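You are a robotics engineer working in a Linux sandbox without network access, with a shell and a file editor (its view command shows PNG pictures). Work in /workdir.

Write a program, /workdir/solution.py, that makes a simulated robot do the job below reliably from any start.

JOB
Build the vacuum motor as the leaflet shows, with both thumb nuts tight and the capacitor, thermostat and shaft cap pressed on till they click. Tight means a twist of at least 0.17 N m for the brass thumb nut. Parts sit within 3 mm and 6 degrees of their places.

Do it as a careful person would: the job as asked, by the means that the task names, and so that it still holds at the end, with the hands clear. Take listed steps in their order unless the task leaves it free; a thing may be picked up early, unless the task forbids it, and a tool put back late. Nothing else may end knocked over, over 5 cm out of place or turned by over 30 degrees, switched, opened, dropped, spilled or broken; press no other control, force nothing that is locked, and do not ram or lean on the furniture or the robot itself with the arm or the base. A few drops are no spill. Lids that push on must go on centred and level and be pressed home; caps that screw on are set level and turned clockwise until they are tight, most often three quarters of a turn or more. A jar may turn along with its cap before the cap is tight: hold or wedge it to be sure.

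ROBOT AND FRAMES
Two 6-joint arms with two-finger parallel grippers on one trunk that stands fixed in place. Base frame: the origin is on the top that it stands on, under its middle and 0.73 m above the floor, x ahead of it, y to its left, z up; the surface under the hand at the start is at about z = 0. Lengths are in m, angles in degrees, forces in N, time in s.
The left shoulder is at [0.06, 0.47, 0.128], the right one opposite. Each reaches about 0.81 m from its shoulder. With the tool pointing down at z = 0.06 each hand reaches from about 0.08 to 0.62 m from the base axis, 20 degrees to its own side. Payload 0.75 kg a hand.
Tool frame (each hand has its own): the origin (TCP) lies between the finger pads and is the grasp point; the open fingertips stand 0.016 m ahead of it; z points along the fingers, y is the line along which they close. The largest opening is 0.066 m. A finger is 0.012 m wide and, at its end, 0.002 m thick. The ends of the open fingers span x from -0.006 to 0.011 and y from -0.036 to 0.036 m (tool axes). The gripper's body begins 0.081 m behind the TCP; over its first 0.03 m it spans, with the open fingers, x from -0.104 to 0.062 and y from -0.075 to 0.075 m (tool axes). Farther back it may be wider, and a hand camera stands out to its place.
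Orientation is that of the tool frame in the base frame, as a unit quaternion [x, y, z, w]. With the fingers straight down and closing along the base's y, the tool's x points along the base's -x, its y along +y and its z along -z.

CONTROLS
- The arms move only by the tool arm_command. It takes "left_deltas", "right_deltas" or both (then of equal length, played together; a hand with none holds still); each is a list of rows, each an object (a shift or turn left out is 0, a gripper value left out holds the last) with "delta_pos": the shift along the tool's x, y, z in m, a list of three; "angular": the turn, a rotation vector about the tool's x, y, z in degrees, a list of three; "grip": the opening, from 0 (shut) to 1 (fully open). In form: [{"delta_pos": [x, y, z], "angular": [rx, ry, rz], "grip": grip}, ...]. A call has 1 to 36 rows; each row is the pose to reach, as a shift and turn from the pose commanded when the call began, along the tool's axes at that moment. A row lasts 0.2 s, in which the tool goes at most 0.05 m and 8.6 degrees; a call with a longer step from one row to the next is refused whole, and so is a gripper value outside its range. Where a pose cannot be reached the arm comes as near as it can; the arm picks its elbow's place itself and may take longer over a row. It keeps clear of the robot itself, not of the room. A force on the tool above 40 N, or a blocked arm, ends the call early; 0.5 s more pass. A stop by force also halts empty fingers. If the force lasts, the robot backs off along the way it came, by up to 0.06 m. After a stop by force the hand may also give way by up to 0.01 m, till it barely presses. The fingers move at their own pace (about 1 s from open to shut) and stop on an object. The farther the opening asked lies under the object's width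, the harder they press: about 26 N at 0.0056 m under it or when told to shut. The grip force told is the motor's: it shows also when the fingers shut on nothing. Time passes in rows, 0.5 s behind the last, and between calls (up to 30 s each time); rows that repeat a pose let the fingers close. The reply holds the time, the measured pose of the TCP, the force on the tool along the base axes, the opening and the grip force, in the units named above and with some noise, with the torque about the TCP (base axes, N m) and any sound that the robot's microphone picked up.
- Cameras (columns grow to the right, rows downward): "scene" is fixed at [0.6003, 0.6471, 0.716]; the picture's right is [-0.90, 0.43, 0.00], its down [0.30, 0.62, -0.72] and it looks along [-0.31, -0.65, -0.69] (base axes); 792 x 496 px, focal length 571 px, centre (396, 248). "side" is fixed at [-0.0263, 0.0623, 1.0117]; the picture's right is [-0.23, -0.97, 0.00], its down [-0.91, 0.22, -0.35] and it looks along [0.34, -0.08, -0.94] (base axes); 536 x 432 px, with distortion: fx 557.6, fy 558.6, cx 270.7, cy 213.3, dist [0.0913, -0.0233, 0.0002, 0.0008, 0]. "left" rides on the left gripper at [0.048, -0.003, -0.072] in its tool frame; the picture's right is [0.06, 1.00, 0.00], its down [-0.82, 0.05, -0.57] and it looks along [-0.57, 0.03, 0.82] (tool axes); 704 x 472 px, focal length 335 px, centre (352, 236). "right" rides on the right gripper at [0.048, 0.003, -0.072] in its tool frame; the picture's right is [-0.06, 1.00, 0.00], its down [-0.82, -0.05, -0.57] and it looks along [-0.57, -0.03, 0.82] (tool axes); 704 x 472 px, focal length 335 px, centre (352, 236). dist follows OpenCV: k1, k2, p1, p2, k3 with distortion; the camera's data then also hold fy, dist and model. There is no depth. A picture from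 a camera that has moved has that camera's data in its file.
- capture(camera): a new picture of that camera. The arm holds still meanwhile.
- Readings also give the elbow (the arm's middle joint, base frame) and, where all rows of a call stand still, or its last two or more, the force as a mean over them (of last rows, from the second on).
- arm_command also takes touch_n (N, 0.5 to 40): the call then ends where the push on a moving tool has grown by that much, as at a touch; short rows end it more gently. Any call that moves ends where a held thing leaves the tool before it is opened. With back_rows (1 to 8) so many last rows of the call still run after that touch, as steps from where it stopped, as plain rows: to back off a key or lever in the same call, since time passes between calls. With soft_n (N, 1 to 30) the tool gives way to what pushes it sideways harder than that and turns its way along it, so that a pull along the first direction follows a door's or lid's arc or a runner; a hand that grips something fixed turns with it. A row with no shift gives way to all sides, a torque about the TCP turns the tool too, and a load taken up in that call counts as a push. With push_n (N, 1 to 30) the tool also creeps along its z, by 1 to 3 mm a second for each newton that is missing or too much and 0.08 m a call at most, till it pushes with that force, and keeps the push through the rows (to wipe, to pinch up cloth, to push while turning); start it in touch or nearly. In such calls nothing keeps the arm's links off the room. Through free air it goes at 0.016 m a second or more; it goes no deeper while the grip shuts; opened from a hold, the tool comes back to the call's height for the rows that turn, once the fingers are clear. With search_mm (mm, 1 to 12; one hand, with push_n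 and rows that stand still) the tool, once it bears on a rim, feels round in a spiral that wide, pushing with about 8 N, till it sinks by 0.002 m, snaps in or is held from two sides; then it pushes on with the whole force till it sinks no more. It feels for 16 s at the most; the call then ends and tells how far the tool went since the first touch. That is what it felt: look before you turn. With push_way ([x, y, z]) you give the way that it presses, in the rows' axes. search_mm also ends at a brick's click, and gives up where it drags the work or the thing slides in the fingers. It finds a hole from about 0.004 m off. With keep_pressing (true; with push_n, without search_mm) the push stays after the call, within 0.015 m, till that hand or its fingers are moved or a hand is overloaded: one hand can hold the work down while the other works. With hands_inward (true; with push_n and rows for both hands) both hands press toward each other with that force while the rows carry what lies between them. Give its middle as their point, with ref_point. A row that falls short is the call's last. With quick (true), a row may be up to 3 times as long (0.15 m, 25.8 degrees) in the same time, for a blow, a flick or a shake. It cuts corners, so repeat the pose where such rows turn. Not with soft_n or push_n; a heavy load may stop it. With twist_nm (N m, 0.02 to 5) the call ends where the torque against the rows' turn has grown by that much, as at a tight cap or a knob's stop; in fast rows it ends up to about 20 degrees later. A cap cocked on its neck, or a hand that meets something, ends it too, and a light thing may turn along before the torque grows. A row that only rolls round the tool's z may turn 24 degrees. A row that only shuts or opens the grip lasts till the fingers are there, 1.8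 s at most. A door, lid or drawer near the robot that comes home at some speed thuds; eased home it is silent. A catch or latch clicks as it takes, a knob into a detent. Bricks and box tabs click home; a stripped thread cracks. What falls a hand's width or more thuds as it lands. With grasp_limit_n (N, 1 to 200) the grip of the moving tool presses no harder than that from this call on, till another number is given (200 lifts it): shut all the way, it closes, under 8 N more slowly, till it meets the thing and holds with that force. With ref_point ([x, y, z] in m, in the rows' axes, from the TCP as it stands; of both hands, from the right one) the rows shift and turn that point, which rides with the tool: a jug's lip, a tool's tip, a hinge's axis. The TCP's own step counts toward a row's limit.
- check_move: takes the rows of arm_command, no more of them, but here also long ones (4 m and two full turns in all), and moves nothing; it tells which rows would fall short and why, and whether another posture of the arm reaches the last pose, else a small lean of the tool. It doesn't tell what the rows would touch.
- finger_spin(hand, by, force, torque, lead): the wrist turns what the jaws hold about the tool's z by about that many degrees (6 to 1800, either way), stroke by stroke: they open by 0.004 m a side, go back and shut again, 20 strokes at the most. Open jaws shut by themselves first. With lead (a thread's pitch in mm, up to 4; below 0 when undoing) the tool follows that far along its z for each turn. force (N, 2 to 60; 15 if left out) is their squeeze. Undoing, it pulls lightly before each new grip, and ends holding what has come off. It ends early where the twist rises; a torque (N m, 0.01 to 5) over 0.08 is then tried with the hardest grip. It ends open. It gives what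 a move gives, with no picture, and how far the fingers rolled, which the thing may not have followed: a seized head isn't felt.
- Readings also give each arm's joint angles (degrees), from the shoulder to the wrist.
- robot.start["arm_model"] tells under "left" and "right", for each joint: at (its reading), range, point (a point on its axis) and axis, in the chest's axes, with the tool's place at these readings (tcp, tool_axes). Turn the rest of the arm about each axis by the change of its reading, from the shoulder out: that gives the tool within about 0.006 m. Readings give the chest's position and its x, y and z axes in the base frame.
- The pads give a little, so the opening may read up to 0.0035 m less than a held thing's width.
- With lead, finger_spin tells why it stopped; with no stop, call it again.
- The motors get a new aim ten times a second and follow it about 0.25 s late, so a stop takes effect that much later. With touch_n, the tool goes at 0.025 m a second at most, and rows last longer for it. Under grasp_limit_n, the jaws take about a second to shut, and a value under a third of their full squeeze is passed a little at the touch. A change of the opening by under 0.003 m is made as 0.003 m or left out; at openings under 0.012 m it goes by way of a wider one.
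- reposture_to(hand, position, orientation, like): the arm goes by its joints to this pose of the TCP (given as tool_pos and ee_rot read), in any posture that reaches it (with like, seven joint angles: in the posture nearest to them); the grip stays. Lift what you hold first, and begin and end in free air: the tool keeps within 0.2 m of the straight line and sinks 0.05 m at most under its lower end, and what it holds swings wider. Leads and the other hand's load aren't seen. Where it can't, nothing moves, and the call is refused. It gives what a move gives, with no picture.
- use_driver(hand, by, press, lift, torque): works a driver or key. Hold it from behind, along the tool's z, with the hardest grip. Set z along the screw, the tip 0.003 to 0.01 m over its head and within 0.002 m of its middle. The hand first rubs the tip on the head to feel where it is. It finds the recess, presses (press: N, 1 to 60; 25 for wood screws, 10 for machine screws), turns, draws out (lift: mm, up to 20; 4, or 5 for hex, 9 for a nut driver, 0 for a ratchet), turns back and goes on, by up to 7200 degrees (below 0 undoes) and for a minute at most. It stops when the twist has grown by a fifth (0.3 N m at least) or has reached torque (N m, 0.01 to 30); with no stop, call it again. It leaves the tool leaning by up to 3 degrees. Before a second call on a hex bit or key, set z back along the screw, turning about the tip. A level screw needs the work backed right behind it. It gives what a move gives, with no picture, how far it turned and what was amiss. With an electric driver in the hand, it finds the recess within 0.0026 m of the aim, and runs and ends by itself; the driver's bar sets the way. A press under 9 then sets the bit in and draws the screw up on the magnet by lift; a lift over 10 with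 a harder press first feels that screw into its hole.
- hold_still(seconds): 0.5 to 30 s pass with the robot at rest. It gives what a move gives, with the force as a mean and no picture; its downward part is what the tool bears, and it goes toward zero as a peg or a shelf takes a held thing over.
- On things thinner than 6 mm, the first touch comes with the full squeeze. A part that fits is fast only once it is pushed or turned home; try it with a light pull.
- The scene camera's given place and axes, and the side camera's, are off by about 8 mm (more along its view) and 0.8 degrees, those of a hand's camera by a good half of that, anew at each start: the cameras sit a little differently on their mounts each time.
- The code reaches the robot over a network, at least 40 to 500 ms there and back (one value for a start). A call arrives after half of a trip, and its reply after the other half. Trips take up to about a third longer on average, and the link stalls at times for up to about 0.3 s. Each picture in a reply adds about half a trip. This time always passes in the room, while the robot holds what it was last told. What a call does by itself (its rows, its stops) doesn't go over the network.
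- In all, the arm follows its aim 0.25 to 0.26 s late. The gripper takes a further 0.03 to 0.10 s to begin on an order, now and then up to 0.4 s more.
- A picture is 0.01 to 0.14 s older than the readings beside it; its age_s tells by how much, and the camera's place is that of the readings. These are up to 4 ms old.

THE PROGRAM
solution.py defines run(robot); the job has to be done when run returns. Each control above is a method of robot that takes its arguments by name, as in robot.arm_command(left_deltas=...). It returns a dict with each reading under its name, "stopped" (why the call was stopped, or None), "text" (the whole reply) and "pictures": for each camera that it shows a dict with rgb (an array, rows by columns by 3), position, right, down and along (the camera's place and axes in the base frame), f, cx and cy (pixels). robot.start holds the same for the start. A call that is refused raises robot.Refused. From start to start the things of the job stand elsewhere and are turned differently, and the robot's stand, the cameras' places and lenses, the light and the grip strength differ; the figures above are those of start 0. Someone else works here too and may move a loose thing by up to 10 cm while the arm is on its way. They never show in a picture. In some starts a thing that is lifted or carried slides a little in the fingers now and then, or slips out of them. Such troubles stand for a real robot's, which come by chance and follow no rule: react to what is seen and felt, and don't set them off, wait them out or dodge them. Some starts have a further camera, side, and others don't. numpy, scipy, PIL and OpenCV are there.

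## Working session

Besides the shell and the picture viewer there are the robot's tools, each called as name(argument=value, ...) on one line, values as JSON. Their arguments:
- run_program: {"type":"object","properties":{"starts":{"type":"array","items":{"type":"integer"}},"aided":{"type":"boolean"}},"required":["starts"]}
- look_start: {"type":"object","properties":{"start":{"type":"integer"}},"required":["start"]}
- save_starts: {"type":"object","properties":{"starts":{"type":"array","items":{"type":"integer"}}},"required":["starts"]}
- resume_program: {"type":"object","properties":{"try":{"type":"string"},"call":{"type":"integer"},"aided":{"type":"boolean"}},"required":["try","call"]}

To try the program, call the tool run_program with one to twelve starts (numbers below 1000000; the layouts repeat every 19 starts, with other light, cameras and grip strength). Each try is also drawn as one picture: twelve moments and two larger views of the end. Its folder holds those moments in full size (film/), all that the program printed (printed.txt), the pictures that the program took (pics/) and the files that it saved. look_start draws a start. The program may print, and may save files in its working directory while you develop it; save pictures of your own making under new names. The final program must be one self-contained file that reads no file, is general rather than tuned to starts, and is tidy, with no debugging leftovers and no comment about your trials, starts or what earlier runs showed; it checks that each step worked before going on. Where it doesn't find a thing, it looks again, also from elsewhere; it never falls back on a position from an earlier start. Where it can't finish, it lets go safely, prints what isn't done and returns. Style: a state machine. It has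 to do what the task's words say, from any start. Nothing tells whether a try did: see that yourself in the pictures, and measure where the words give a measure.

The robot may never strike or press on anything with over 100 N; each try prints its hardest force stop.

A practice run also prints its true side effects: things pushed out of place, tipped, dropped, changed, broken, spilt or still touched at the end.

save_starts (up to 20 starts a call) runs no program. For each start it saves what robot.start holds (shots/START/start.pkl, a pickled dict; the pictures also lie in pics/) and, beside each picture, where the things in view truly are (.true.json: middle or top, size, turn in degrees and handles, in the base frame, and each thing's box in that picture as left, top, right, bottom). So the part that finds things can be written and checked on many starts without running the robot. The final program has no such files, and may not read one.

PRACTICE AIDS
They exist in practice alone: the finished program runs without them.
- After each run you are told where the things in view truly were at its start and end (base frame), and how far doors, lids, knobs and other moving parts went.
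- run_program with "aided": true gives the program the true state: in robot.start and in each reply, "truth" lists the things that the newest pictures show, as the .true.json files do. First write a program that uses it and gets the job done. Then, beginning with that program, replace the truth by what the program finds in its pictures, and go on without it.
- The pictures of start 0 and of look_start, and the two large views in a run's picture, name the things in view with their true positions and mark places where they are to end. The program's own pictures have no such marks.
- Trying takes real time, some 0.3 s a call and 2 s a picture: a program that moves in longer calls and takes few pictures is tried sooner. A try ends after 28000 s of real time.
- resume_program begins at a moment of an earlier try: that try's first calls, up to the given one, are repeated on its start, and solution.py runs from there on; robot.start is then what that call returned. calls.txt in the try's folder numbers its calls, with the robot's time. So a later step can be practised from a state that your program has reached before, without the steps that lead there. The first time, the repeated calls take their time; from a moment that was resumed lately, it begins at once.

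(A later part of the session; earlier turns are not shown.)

View /workdir/v/a.png

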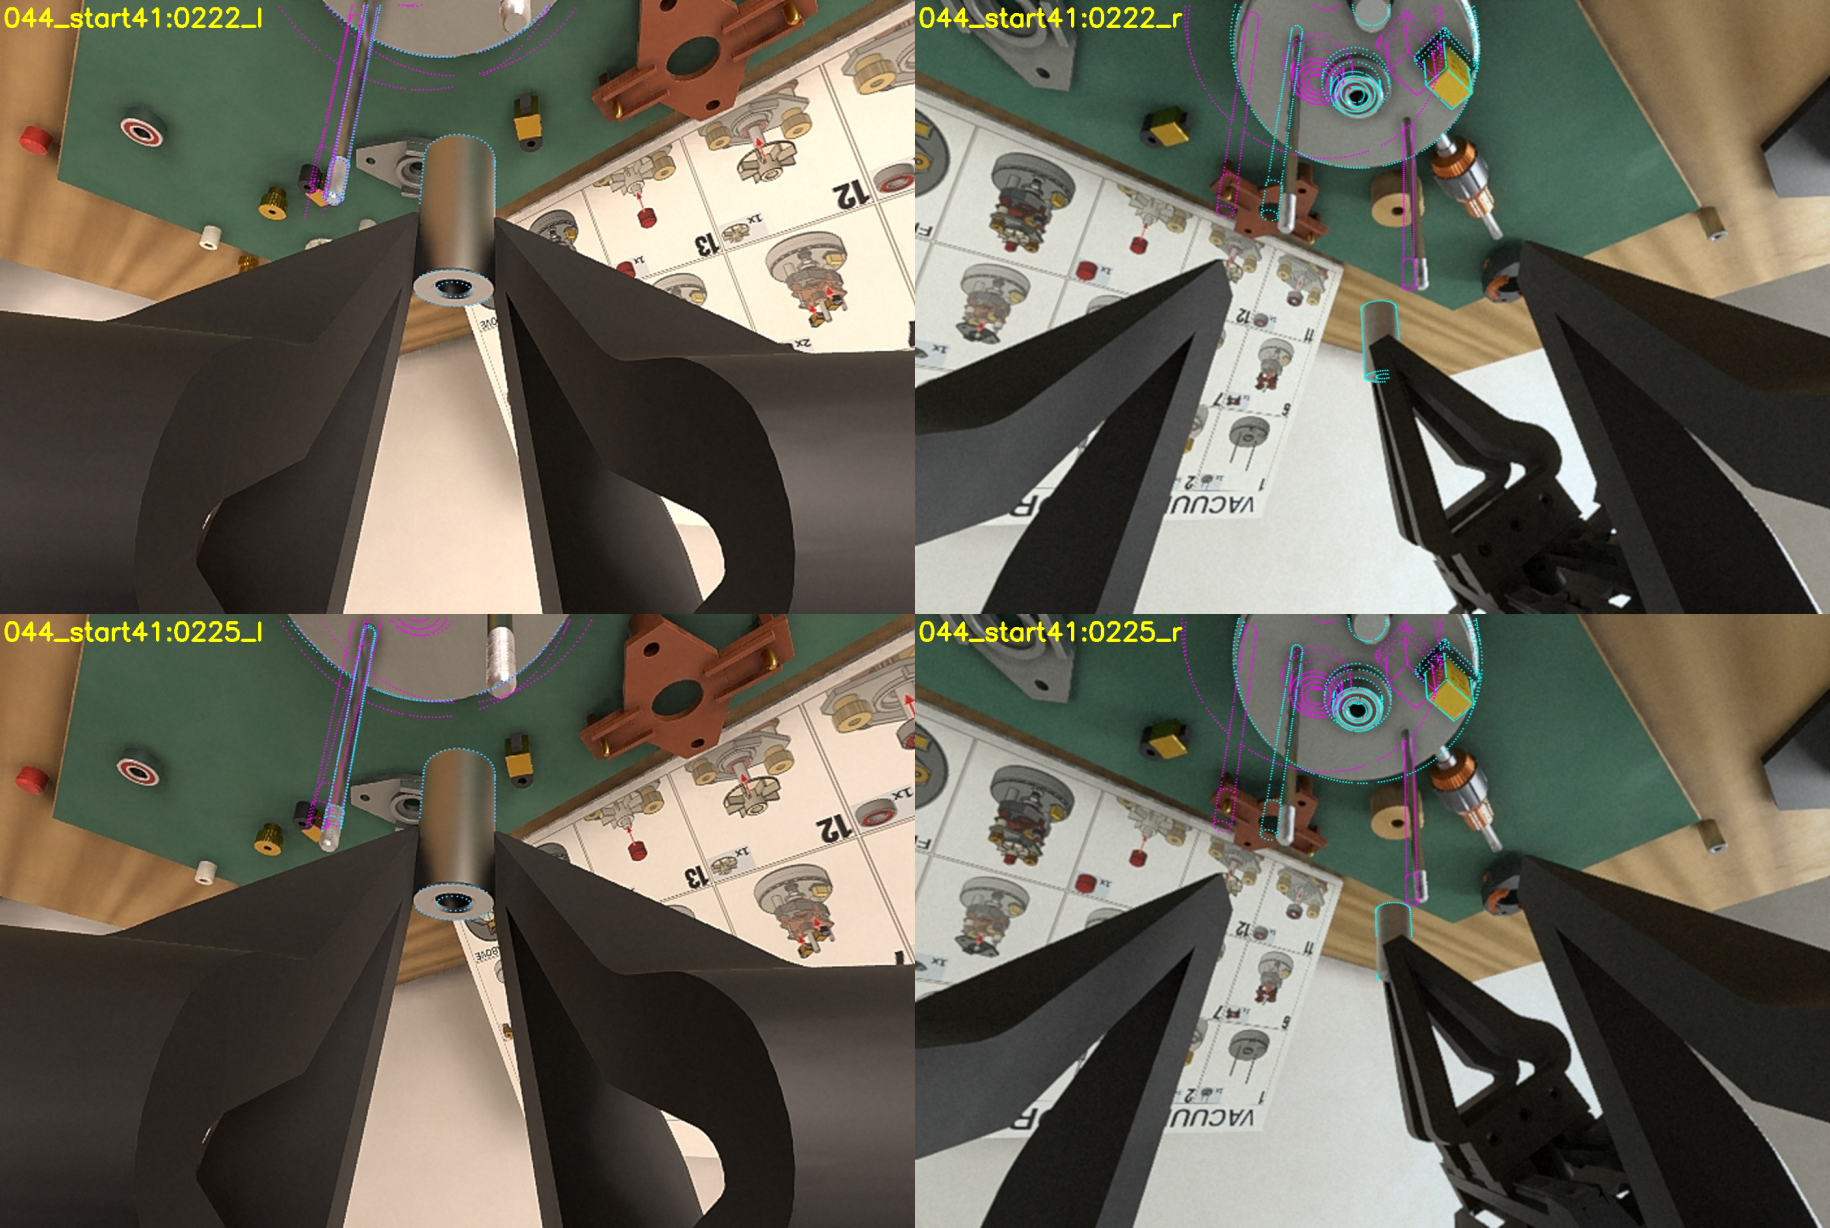

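```bash
cd /workdir && wc -l src/* && cat build.sh && cat src/90_job*
```

```text
    90 src/10_geom.py
   226 src/20_shape.py
    66 src/30_parts.py
    68 src/35_kinds.py
   219 src/40_see.py
   319 src/50_arm.py
   209 src/60_scene.py
   327 src/65_spot.py
   159 src/70_plan.py
    44 src/75_steps.py
   216 src/80_track.py
   450 src/90_job.py
  2393 total
#!/bin/bash
# build.sh [extra files]: concatenates src and extras into solution.py
cd /workdir; cat src/*.py "$@" > solution.py; python3 -m py_compile solution.py && wc -l solution.py


# ---------------------------------------------------------------- the job

SURVEY = [(0.24, 0.42, 0.22, -10), (0.37, 0.40, 0.22, -5), (0.37, 0.22, 0.235, 3), (0.33, 0.07, 0.235, 7),
          (0.22, 0.05, 0.235, 0), (0.12, 0.07, 0.23, 0), (0.11, 0.24, 0.22, -5), (0.24, 0.24, 0.225, -10)]
HOUSING_VIEWS = [(0.28, 12, 0, 0), (0.25, 22, 0, 85), (0.25, 28, 50, 0), (0.34, 42, 0, 0), (0.25, 28, -50, 0),
                 (0.25, 22, 0, -85), (0.23, 32, 0, -150)]
ATTEMPTS, MOST_PECKS = 10, 18


class Job:
    """The state machine: each state is a method that returns the next one. Trouble in any state leads to recover."""

    def __init__(self, robot):
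        self.robot = robot
        self.arms = [Arm(robot, name) for name in ("left", "right")]
        self.scene = Scene(self.arms)
        self.todo, self.doubts, self.troubles = list(STEPS), [], []
        self.thing = self.goal = self.move = self.carry = self.seat = self.sweep = None
        self.gates, self.pictures = [], []
        self.released = self.snug = self.tight = False
        self.tours = self.moves = self.pecks = self.turned = self.tugs = 0

    def run(self, state):
        while state:
            try:
                state = state()
            except (Trouble, self.robot.Refused) as trouble:
                self.troubles.append(str(trouble))
                state = self.recover if len(self.troubles) < ATTEMPTS + 3 else self.report

    @property
    def step(self):
        return self.todo[0]

    # ------------------------------------------------------------ going and looking

    def go(self, arm, tool, opening=OPENING):
        """Takes a hand, with what it holds, through free air to a pose; returns False if there is no way."""
        carry = self.carry if self.carry and self.carry.arm is arm else None
        load = carry and (carry.kind.shape, carry.held)
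        legs = self.scene.route(arm, tool, carry.grasp.width if carry else max(opening, arm.width), load)
        for leg in legs or ():
            arm.follow(leg, 0.03 if carry else 0.04, None if carry else opening)
        return legs is not None

    def park(self, arm):
        home = pose(tool_axes(0, 0), (0.25, arm.side * 0.42, 0.25))
        if np.linalg.norm(gap(arm.tool, home)[:3]) > 0.03 and not self.go(arm, home):
            arm.glide(arm.within_reach(shift(z=0.03) @ arm.tool), pace=0.015)
            if not self.go(arm, home):
                raise Trouble("there is no way to the arm's resting place")

    def view(self, arm, tools):
        """A picture from the first of the poses that the hand can get to, or None."""
        obstacles = self.scene.obstacles()
        for tool in tools:
            if arm.reaches(tool) and min(self.scene.clearance(arm, tool, OPENING, obstacles)) > 0.02 and self.go(arm, tool):
                return arm.look()
        return None

    def tour(self, arm):
        """Pictures of the arm's half of the bench; no two tours take them from the same places."""
        aside = 0.03 * about(Z, 137.5 * self.tours)[:, 0] * (self.tours > 0)
        turned = 20 * math.sin(2 * self.tours)
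        pictures = [self.view(arm, [pose(tool_axes(lean, turned), aside + (x, arm.side * y, z + up)) for up in (0, 0.025, 0.05)])
                    for x, y, z, lean in SURVEY]
        return [picture for picture in pictures if picture]

    def take_stock(self, pictures):
        """Finds the loose parts in pictures; returns whether all are there."""
        stock = {kind: sum(step.kind is kind for step in self.todo) if kind.grips else 1 for kind in KINDS.values()}
        self.scene.things = [Thing(seen.kind, seen.frame, seen.slant) for seen in spot(pictures, self.scene, stock)]
        return sum(bool(thing.kind.grips) for thing in self.scene.things) == len(self.todo)

    def side_view(self, arm, thing, others):
        """Keeps a picture of a thing from a new side; returns whether there was a way to take it."""
        scene, known = self.scene, [thing.centre - picture.camera[:3, 3] for picture in self.pictures + others]
        cloud = apply(thing.frame, thing.kind.shape.cloud[::9])
        picture = self.view(arm, lookout(scene, arm, cloud, scene.bodies(), scene.obstacles(), known)[:6])
        self.pictures += [picture] if picture else []
        return picture is not None

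    def update(self, found):
        self.scene.things.remove(self.thing)
        self.thing = Thing(found.kind, found.frame, found.slant, found.mark)
        self.scene.things.append(self.thing)

    def examine(self, last):
        """The part as the close pictures show it; its exact place is taken from the last that has all of it in view."""
        scene, thing, pictures = self.scene, self.thing, self.pictures + last
        seen = spot(pictures, scene, {thing.kind: 1}, thing)
        clearest = seen and max((last or pictures)[::-1], key=lambda picture: min(share_in_view(picture, seen[0]), 0.9))
        found = seen and sharpened(seen[0], with_odds(clearest, scene))
        if not found or found.quality < 0.3:
            raise Trouble("the part is not where it was")
        found.lead = seen[0].lead
        if thing.kind.shape is CAPACITOR:
            found.mark = thing.mark * (thing.frame[:3, 2] @ found.frame[:3, 2]) + sum(print_on_top(each, scene, found) for each in pictures)
            if found.mark < 0:
                found.frame, found.mark = found.frame @ thing.kind.over, -found.mark
        return found

    def watch(self):
        """Looks at the held part and its goal with both hands."""
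        carry = self.carry
        carry.drift(0.3)
        own, other = carry.arm.look(), self.scene.other(carry.arm).look()
        carry.check(own)
        if not any([carry.watch(own), carry.watch(other)]):
            raise Trouble("the motor is not where it was")

    def let_go(self, opening, rise):
        arm, self.carry = self.carry.arm, None
        arm.relax()
        arm.grip(opening)
        arm.glide(arm.within_reach(shift(z=rise) @ arm.tool), pace=0.015)

    def lay(self, site, frame):
        """Leaves the held part on the bench."""
        carry, arm = self.carry, self.carry.arm
        if not self.go(arm, shift(z=0.035) @ carry.tool_for(frame, carry.grasp.frame)):
            raise Trouble("there is no way to the part's resting place")
        with contextlib.suppress(Trouble):
            carry.check(arm.look())
        tool = carry.tool_for(frame)
        arm.glide(shift(z=0.008) @ tool, pace=0.01)
        arm.glide(shift(z=-0.004) @ tool, pace=0.004, free=False)
        self.thing, self.pictures = Thing(carry.kind, carry.part, mark=self.thing.mark), []
        self.scene.things.append(self.thing)
        self.let_go(site.opening(carry.grasp), site.rise)

    # ------------------------------------------------------------ states: finding

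    def survey(self):
        """Looks over the bench with both hands, and learns the arms' errors from views of the housing."""
        scene, overview, close_ups = self.scene, [], []
        for arm in self.arms[::-1]:
            arm.jump(pose(tool_axes(10, -arm.side * 30), (0.28, arm.side * 0.3, 0.27)))
            self.park(arm)
        for arm in self.arms:
            pictures = self.tour(arm)
            arm.find_fingers(pictures)
            overview += pictures
            deck = find_deck(overview, scene) if scene.housing is None else apply(scene.housing, DECK * MM * Z)
            for distance, lean, aside, roll in HOUSING_VIEWS:
                axes = tool_axes(lean, heading(deck - arm.shoulder) + arm.side * aside, arm.side * roll)
                picture = self.view(arm, [viewpoint(arm, deck, distance, axes)])
                if picture:
                    close_ups.append(picture)
                    if scene.housing is None:
                        scene.put_housing(sight_housing(picture, scene, deck))
            self.park(arm)
        self.tours += 1
        if scene.calibrate([copy.copy(picture) for picture in close_ups]) < 6:
            self.scene = Scene(self.arms)
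            raise Trouble("the housing was not found")
        scene.mat = find_mat(overview)
        return self.choose if self.take_stock(overview) else self.search

    def search(self):
        """Looks over the bench anew, a second time from other places if a part is missing."""
        pictures = []
        for _ in range(2):
            for arm in self.arms:
                pictures += self.tour(arm)
                self.park(arm)
            self.tours += 1
            self.scene.find_motor(pictures)
            if self.take_stock(pictures):
                break
        kind = self.step.kind
        if self.released and sum(thing.kind is kind for thing in self.scene.things) < sum(step.kind is kind for step in self.todo):
            if self.step.ending == "screw" and not self.tight:
                return self.revisit
            self.doubts.append(f"the {kind.name} was fitted, but not seen in its place afterwards")
            return self.tick_off
        self.released = False
        return self.choose

    # ------------------------------------------------------------ states: fetching

    def choose(self):
        """Picks the part for the next step."""
        goal = apply(self.scene.housing @ self.step.place, np.zeros(3))
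        things = [thing for thing in self.scene.things if thing.kind is self.step.kind]
        if not things:
            raise Trouble("the part was not found")
        self.thing = min(things, key=lambda thing: np.linalg.norm(thing.centre - goal))
        self.pictures, self.moves, self.turned, self.tugs, self.snug, self.tight = [], 0, 0, 0, False, False
        return self.plan

    def plan(self):
        """Plans the part's next move: to the motor, or to a place where it can be taken with a better grasp."""
        self.goal, self.moves = self.step.site(self.scene, self.thing), self.moves + 1
        self.move = next_move(self.scene, self.thing, self.goal, 0.4 * self.moves)
        if self.move is None and self.pictures or self.moves > 10:
            raise Trouble("no grasp was found")
        return self.approach if self.move else self.study

    def study(self):
        """Looks from two sides at a part that seems to lie so that it cannot be taken."""
        arm = min(self.arms, key=lambda arm: np.linalg.norm(self.thing.centre - arm.shoulder))
        self.park(self.scene.other(arm))
        if not any([self.side_view(arm, self.thing, []) for _ in range(2)]):
            raise Trouble("there is no way to the part")
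        self.update(self.examine([]))
        return self.plan

    def approach(self):
        """Looks at the part from near by and from over it, and from the sides while its pose is in doubt."""
        scene, move, thing, arm = self.scene, self.move, self.thing, self.move.arm
        self.park(scene.other(arm))
        over = shift(z=move.source.rise) @ move.start @ move.grasp.frame
        near = self.view(arm, [viewpoint(arm, thing.centre, away + thing.kind.shape.radius, over[:3, :3]) for away in (0.15, 0.2)])
        if not self.go(arm, over):
            raise Trouble("there is no way to the part")
        last = [picture for picture in (near, arm.look()) if picture]
        found = self.examine(last)
        while len(self.pictures) < 3 and (found.lead < 0.15 or not (self.pictures or alike(found, thing)) or not found.marked):
            if not self.side_view(arm, found, last):
                break
            found = self.examine(last)
        self.update(found)
        start = thing.kind.nearest_twin(found.frame, move.start)
        if np.linalg.norm(found.centre - thing.centre) > 0.008 or np.linalg.norm(gap(start, move.start)[3:]) > 0.12:
            return self.plan
        if np.linalg.norm(gap(arm.tool, over)[:3]) > 0.02 and not self.go(arm, over):
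            raise Trouble("there is no way to the part")
        move.start = start
        return self.grasp

    def grasp(self):
        """Takes the part, lifts it and looks how it sits in the fingers."""
        move, arm = self.move, self.move.arm
        tool = move.start @ move.grasp.frame
        up = unit(Z - tool[2, 1] * tool[:3, 1])
        arm.glide(shift(*up * 0.025) @ tool, grip=move.source.opening(move.grasp))
        arm.glide(shift(*up * 0.008) @ tool, pace=0.008)
        arm.glide(tool, pace=0.005, free=False)
        arm.relax()
        arm.grip(0)
        self.scene.things.remove(self.thing)
        self.carry, arm.burden = Carry(self.scene, move), self.thing.kind.weight
        self.carry.held[:3, 3] += (apply(inverse(arm.tool) @ tool, TIP) - TIP) * [1, 0, 1]
        arm.glide(shift(z=0.035) @ tool, pace=0.01)
        self.carry.check(arm.look())
        return self.bring if move.target is self.goal else self.put_down

    def put_down(self):
        """Leaves the part where it can be taken with a better grasp."""
        self.lay(self.move.target, self.move.end)
        return self.plan

    # ------------------------------------------------------------ states: fitting

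    def bring(self):
        """Holds the part over its place, and the other hand's camera beside it."""
        scene, move, carry, step = self.scene, self.move, self.carry, self.step
        arm, helper = move.arm, scene.other(move.arm)
        self.seat, self.gates, self.pecks = shift(z=-step.drop) @ inverse(scene.housing) @ move.end, list(step.gates), 0
        height, mates = self.gates[0]
        carry.aim_at(shift(z=height) @ self.seat, mates)
        if not self.go(arm, shift(z=HOVER) @ carry.tool_for(carry.goal, move.grasp.frame)):
            raise Trouble("there is no way to the motor")
        lowest = shift(z=-HOVER - height) @ arm.tool
        obstacles = np.vstack([scene.obstacles(), arm.cloud(), arm.cloud(lowest), apply(carry.part, carry.kind.shape.cloud)])
        target = apply(carry.goal, post(0, 0, 0.008, 0.002, 0.015))
        views = lookout(scene, helper, target, hand_at(arm.tool, move.grasp.width) + scene.bodies(), obstacles,
                        [target.mean(0) - (arm.tool @ arm.mount)[:3, 3]])
        for tool in views[:8]:
            if self.go(helper, tool):
                break
        return self.insert

    def insert(self):
        """Takes the part through its next gate; where it meets a rim, tries places round about."""
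        carry, arm = self.carry, self.carry.arm
        height, mates = self.gates[0]
        carry.aim_at(shift(z=height) @ self.seat, mates)
        self.watch()
        arm.glide(carry.tool_at(0.010), pace=0.008)
        self.watch()
        for attempt in range(MOST_PECKS - self.pecks):
            aside = 0.0005 * math.sqrt(attempt) * about(Z, 137.5 * self.pecks)[:2, 0]
            arm.glide(carry.tool_at(0.004, aside), pace=0.004)
            if carry.sink(-0.004, aside, 0.0018) or carry.bottomed:
                del self.gates[0]
                return self.insert if self.gates else self.lower
            self.pecks += 1
            arm.glide(carry.tool_at(0.010, aside), pace=0.008, free=False)
            if attempt % 3 == 2:
                carry.aim_at(carry.place, mates if attempt % 2 else [])
                self.watch()
        raise Trouble("the part does not go in")

    def lower(self):
        """Takes the part down to its seat, or a nut to the start of its thread."""
        carry, arm, step = self.carry, self.carry.arm, self.step
        aside, slack = carry.offset[:2, 3], 0.006 if step.ending == "click" else 0.005
        bottom = -THREAD_START - 0.002 if step.ending == "screw" else step.drop - step.gates[-1][0] - 0.002
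        for attempt in range(6):
            stages = np.arange(bottom, carry.offset[2, 3] - 0.004, 0.015)[:0:-1]
            if all(carry.sink(stage, aside, 0.004) for stage in stages) and carry.sink(bottom, aside, slack):
                return {"rest": self.release, "click": self.click, "screw": self.centre}[step.ending]
            if carry.offset[2, 3] > -0.007:
                self.gates, self.pecks = step.gates[-1:], self.pecks + 3
                arm.glide(carry.tool_at(0.010, aside), pace=0.008, free=False)
                return self.insert
            aside = aside / 2 + 0.001 * about(Z, 137.5 * attempt)[:2, 0]
            arm.glide(carry.tool_at(min(carry.offset[2, 3] + 0.006, -0.005), aside), pace=0.004, free=False)
            self.watch()
        raise Trouble("the part sticks on its way down")

    def click(self):
        """Presses harder and harder until the part is heard to click."""
        carry, arm = self.carry, self.carry.arm
        for force in (12, 17, 22, 27, 32, 36):
            if not arm.clicked:
                arm.press(carry.tool_at(-self.step.gates[-1][0], carry.offset[:2, 3]), force)
        if not arm.clicked:
            raise Trouble("the part does not click")
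        return self.release

    def centre(self):
        """Sets the open hand round the nut, with the wrist's axis on that of the stud."""
        carry, arm = self.carry, self.carry.arm
        arm.relax()
        self.released = True
        arm.grip(carry.grasp.width + ELBOWROOM)
        for attempt in range(5):
            carry.drift(1)
            if not carry.watch(arm.look()):
                raise Trouble("the motor is not where it was")
            tool = shift(z=-0.001) @ carry.coaxial()
            miss = gap(arm.tool @ shift(*TIP), tool @ shift(*TIP))
            if attempt == 4 or np.linalg.norm(miss[:2]) < 0.002 and abs(miss[2]) < 0.004 and np.linalg.norm(miss[3:]) < 0.03:
                break
            arm.glide(tool, pace=0.003)
            arm.relax()
        self.sweep = carry.sweep(carry.grasp.width + ELBOWROOM)
        if np.ptp(self.sweep) < 20:
            raise Trouble("there is no room to turn the nut")
        return self.tighten if self.snug else self.screw

    def screw(self):
        """Runs the nut down by some sweeps of the wrist; towards the end in short steps, to feel when it is snug."""
        start, end = self.sweep
        if self.turned > MOST_TURNING:
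            raise Trouble("the nut does not get tight")
        for _ in range(3):
            self.carry.take_nut(start)
            count = math.ceil((end - start) / 14) if self.turned > FREE_TURNING else 1
            for roll in np.linspace(start, end, count + 1)[1:]:
                self.turned += (end - start) / count
                self.snug = self.carry.arm.wring(roll) > SNUG_TWIST
                if self.snug:
                    return self.centre
        return self.centre

    def tighten(self):
        """Tugs at the snug nut in small steps, till the twist is full or the pads have slid over a rib of its knurl."""
        start, twists = self.sweep.mean() - 18, [0]
        self.carry.take_nut(start)
        for roll in start + np.arange(3, 37, 3):
            twists.append(self.carry.arm.wring(roll))
            if np.mean(twists[-2:]) > TIGHT_TWISTS[self.tugs]:
                self.tight = True
                return self.release
        self.turned += 36
        self.snug = np.convolve(twists, [0.5, 0.5]).max() > SNUG_TWIST
        self.tugs += int(self.snug)
        if self.tugs < len(TIGHT_TWISTS):
            return self.centre
        self.doubts.append("a thumb nut is as tight as the fingers can turn it, which may be too little")
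        self.tight = True
        return self.release

    def revisit(self):
        """Takes the hand back to a nut that is on its stud but not tight."""
        scene, move = self.scene, self.move
        if not self.go(move.arm, shift(z=0.03) @ scene.housing @ self.seat @ move.grasp.frame, move.grasp.width + 0.01):
            raise Trouble("there is no way to the nut")
        self.carry, self.turned = Carry(scene, move), min(self.turned, FREE_TURNING + 1)
        self.carry.aim_at(shift(z=self.step.gates[0][0]) @ self.seat, [])
        return self.centre

    def release(self):
        self.released = True
        self.let_go(self.goal.opening(self.move.grasp), self.goal.rise)
        return self.inspect

    def inspect(self):
        """Checks that the part sits in its place, from further places if it is not seen at once."""
        scene, shape, arm = self.scene, self.step.kind.shape, self.move.arm
        if any([scene.shows(each.look(), shape, self.seat) for each in self.arms]):
            return self.tick_off
        self.park(scene.other(arm))
        views = lookout(scene, arm, apply(scene.housing @ self.seat, shape.cloud[::9]), scene.bodies(), scene.obstacles())
        for first in (0, 6, 12):
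            picture = self.view(arm, views[first:first + 6])
            if picture and scene.shows(picture, shape, self.seat):
                return self.tick_off
        raise Trouble("the part is not seen in its place")

    def tick_off(self):
        self.scene.built.append((self.todo.pop(0).kind.shape, self.seat))
        self.scene.failed.clear()
        self.troubles, self.released = [], False
        for arm in self.arms:
            arm.sounds.clear()
        return self.choose if self.todo else self.retire

    # ------------------------------------------------------------ states: mending and ending

    def recover(self):
        """Gets the hands out of the work, lays back what is held, and starts the step afresh with a new look."""
        carry, move = self.carry, self.move
        if move:
            self.scene.failed.append((move.arm, move.grasp))
        if carry and (self.released or not carry.holds or len(self.troubles) > ATTEMPTS):
            self.let_go(min(carry.grasp.width + 0.008, OPENING), carry.way_up(self.step) + 0.03)
        elif carry:
            carry.arm.glide(shift(z=carry.way_up(self.step)) @ carry.arm.tool, pace=0.008, free=False)
            self.park(self.scene.other(carry.arm))
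            self.lay(move.source, move.start)
        for arm in self.arms:
            self.park(arm)
            arm.jump(arm.tool)
            arm.sounds.clear()
        return self.report if len(self.troubles) >= ATTEMPTS else self.survey if self.scene.housing is None else self.search

    def retire(self):
        for arm in self.arms:
            self.park(arm)
        return self.report

    def report(self):
        if self.todo:
            print(f"Stopped, since {self.troubles[-1]}. Not fitted: {', '.join(step.kind.name for step in self.todo)}.")
        else:
            print("The motor is built.")
        for doubt in self.doubts:
            print(f"Not confirmed: {doubt}.")


def run(robot):
    job = Job(robot)
    job.run(job.survey)
```

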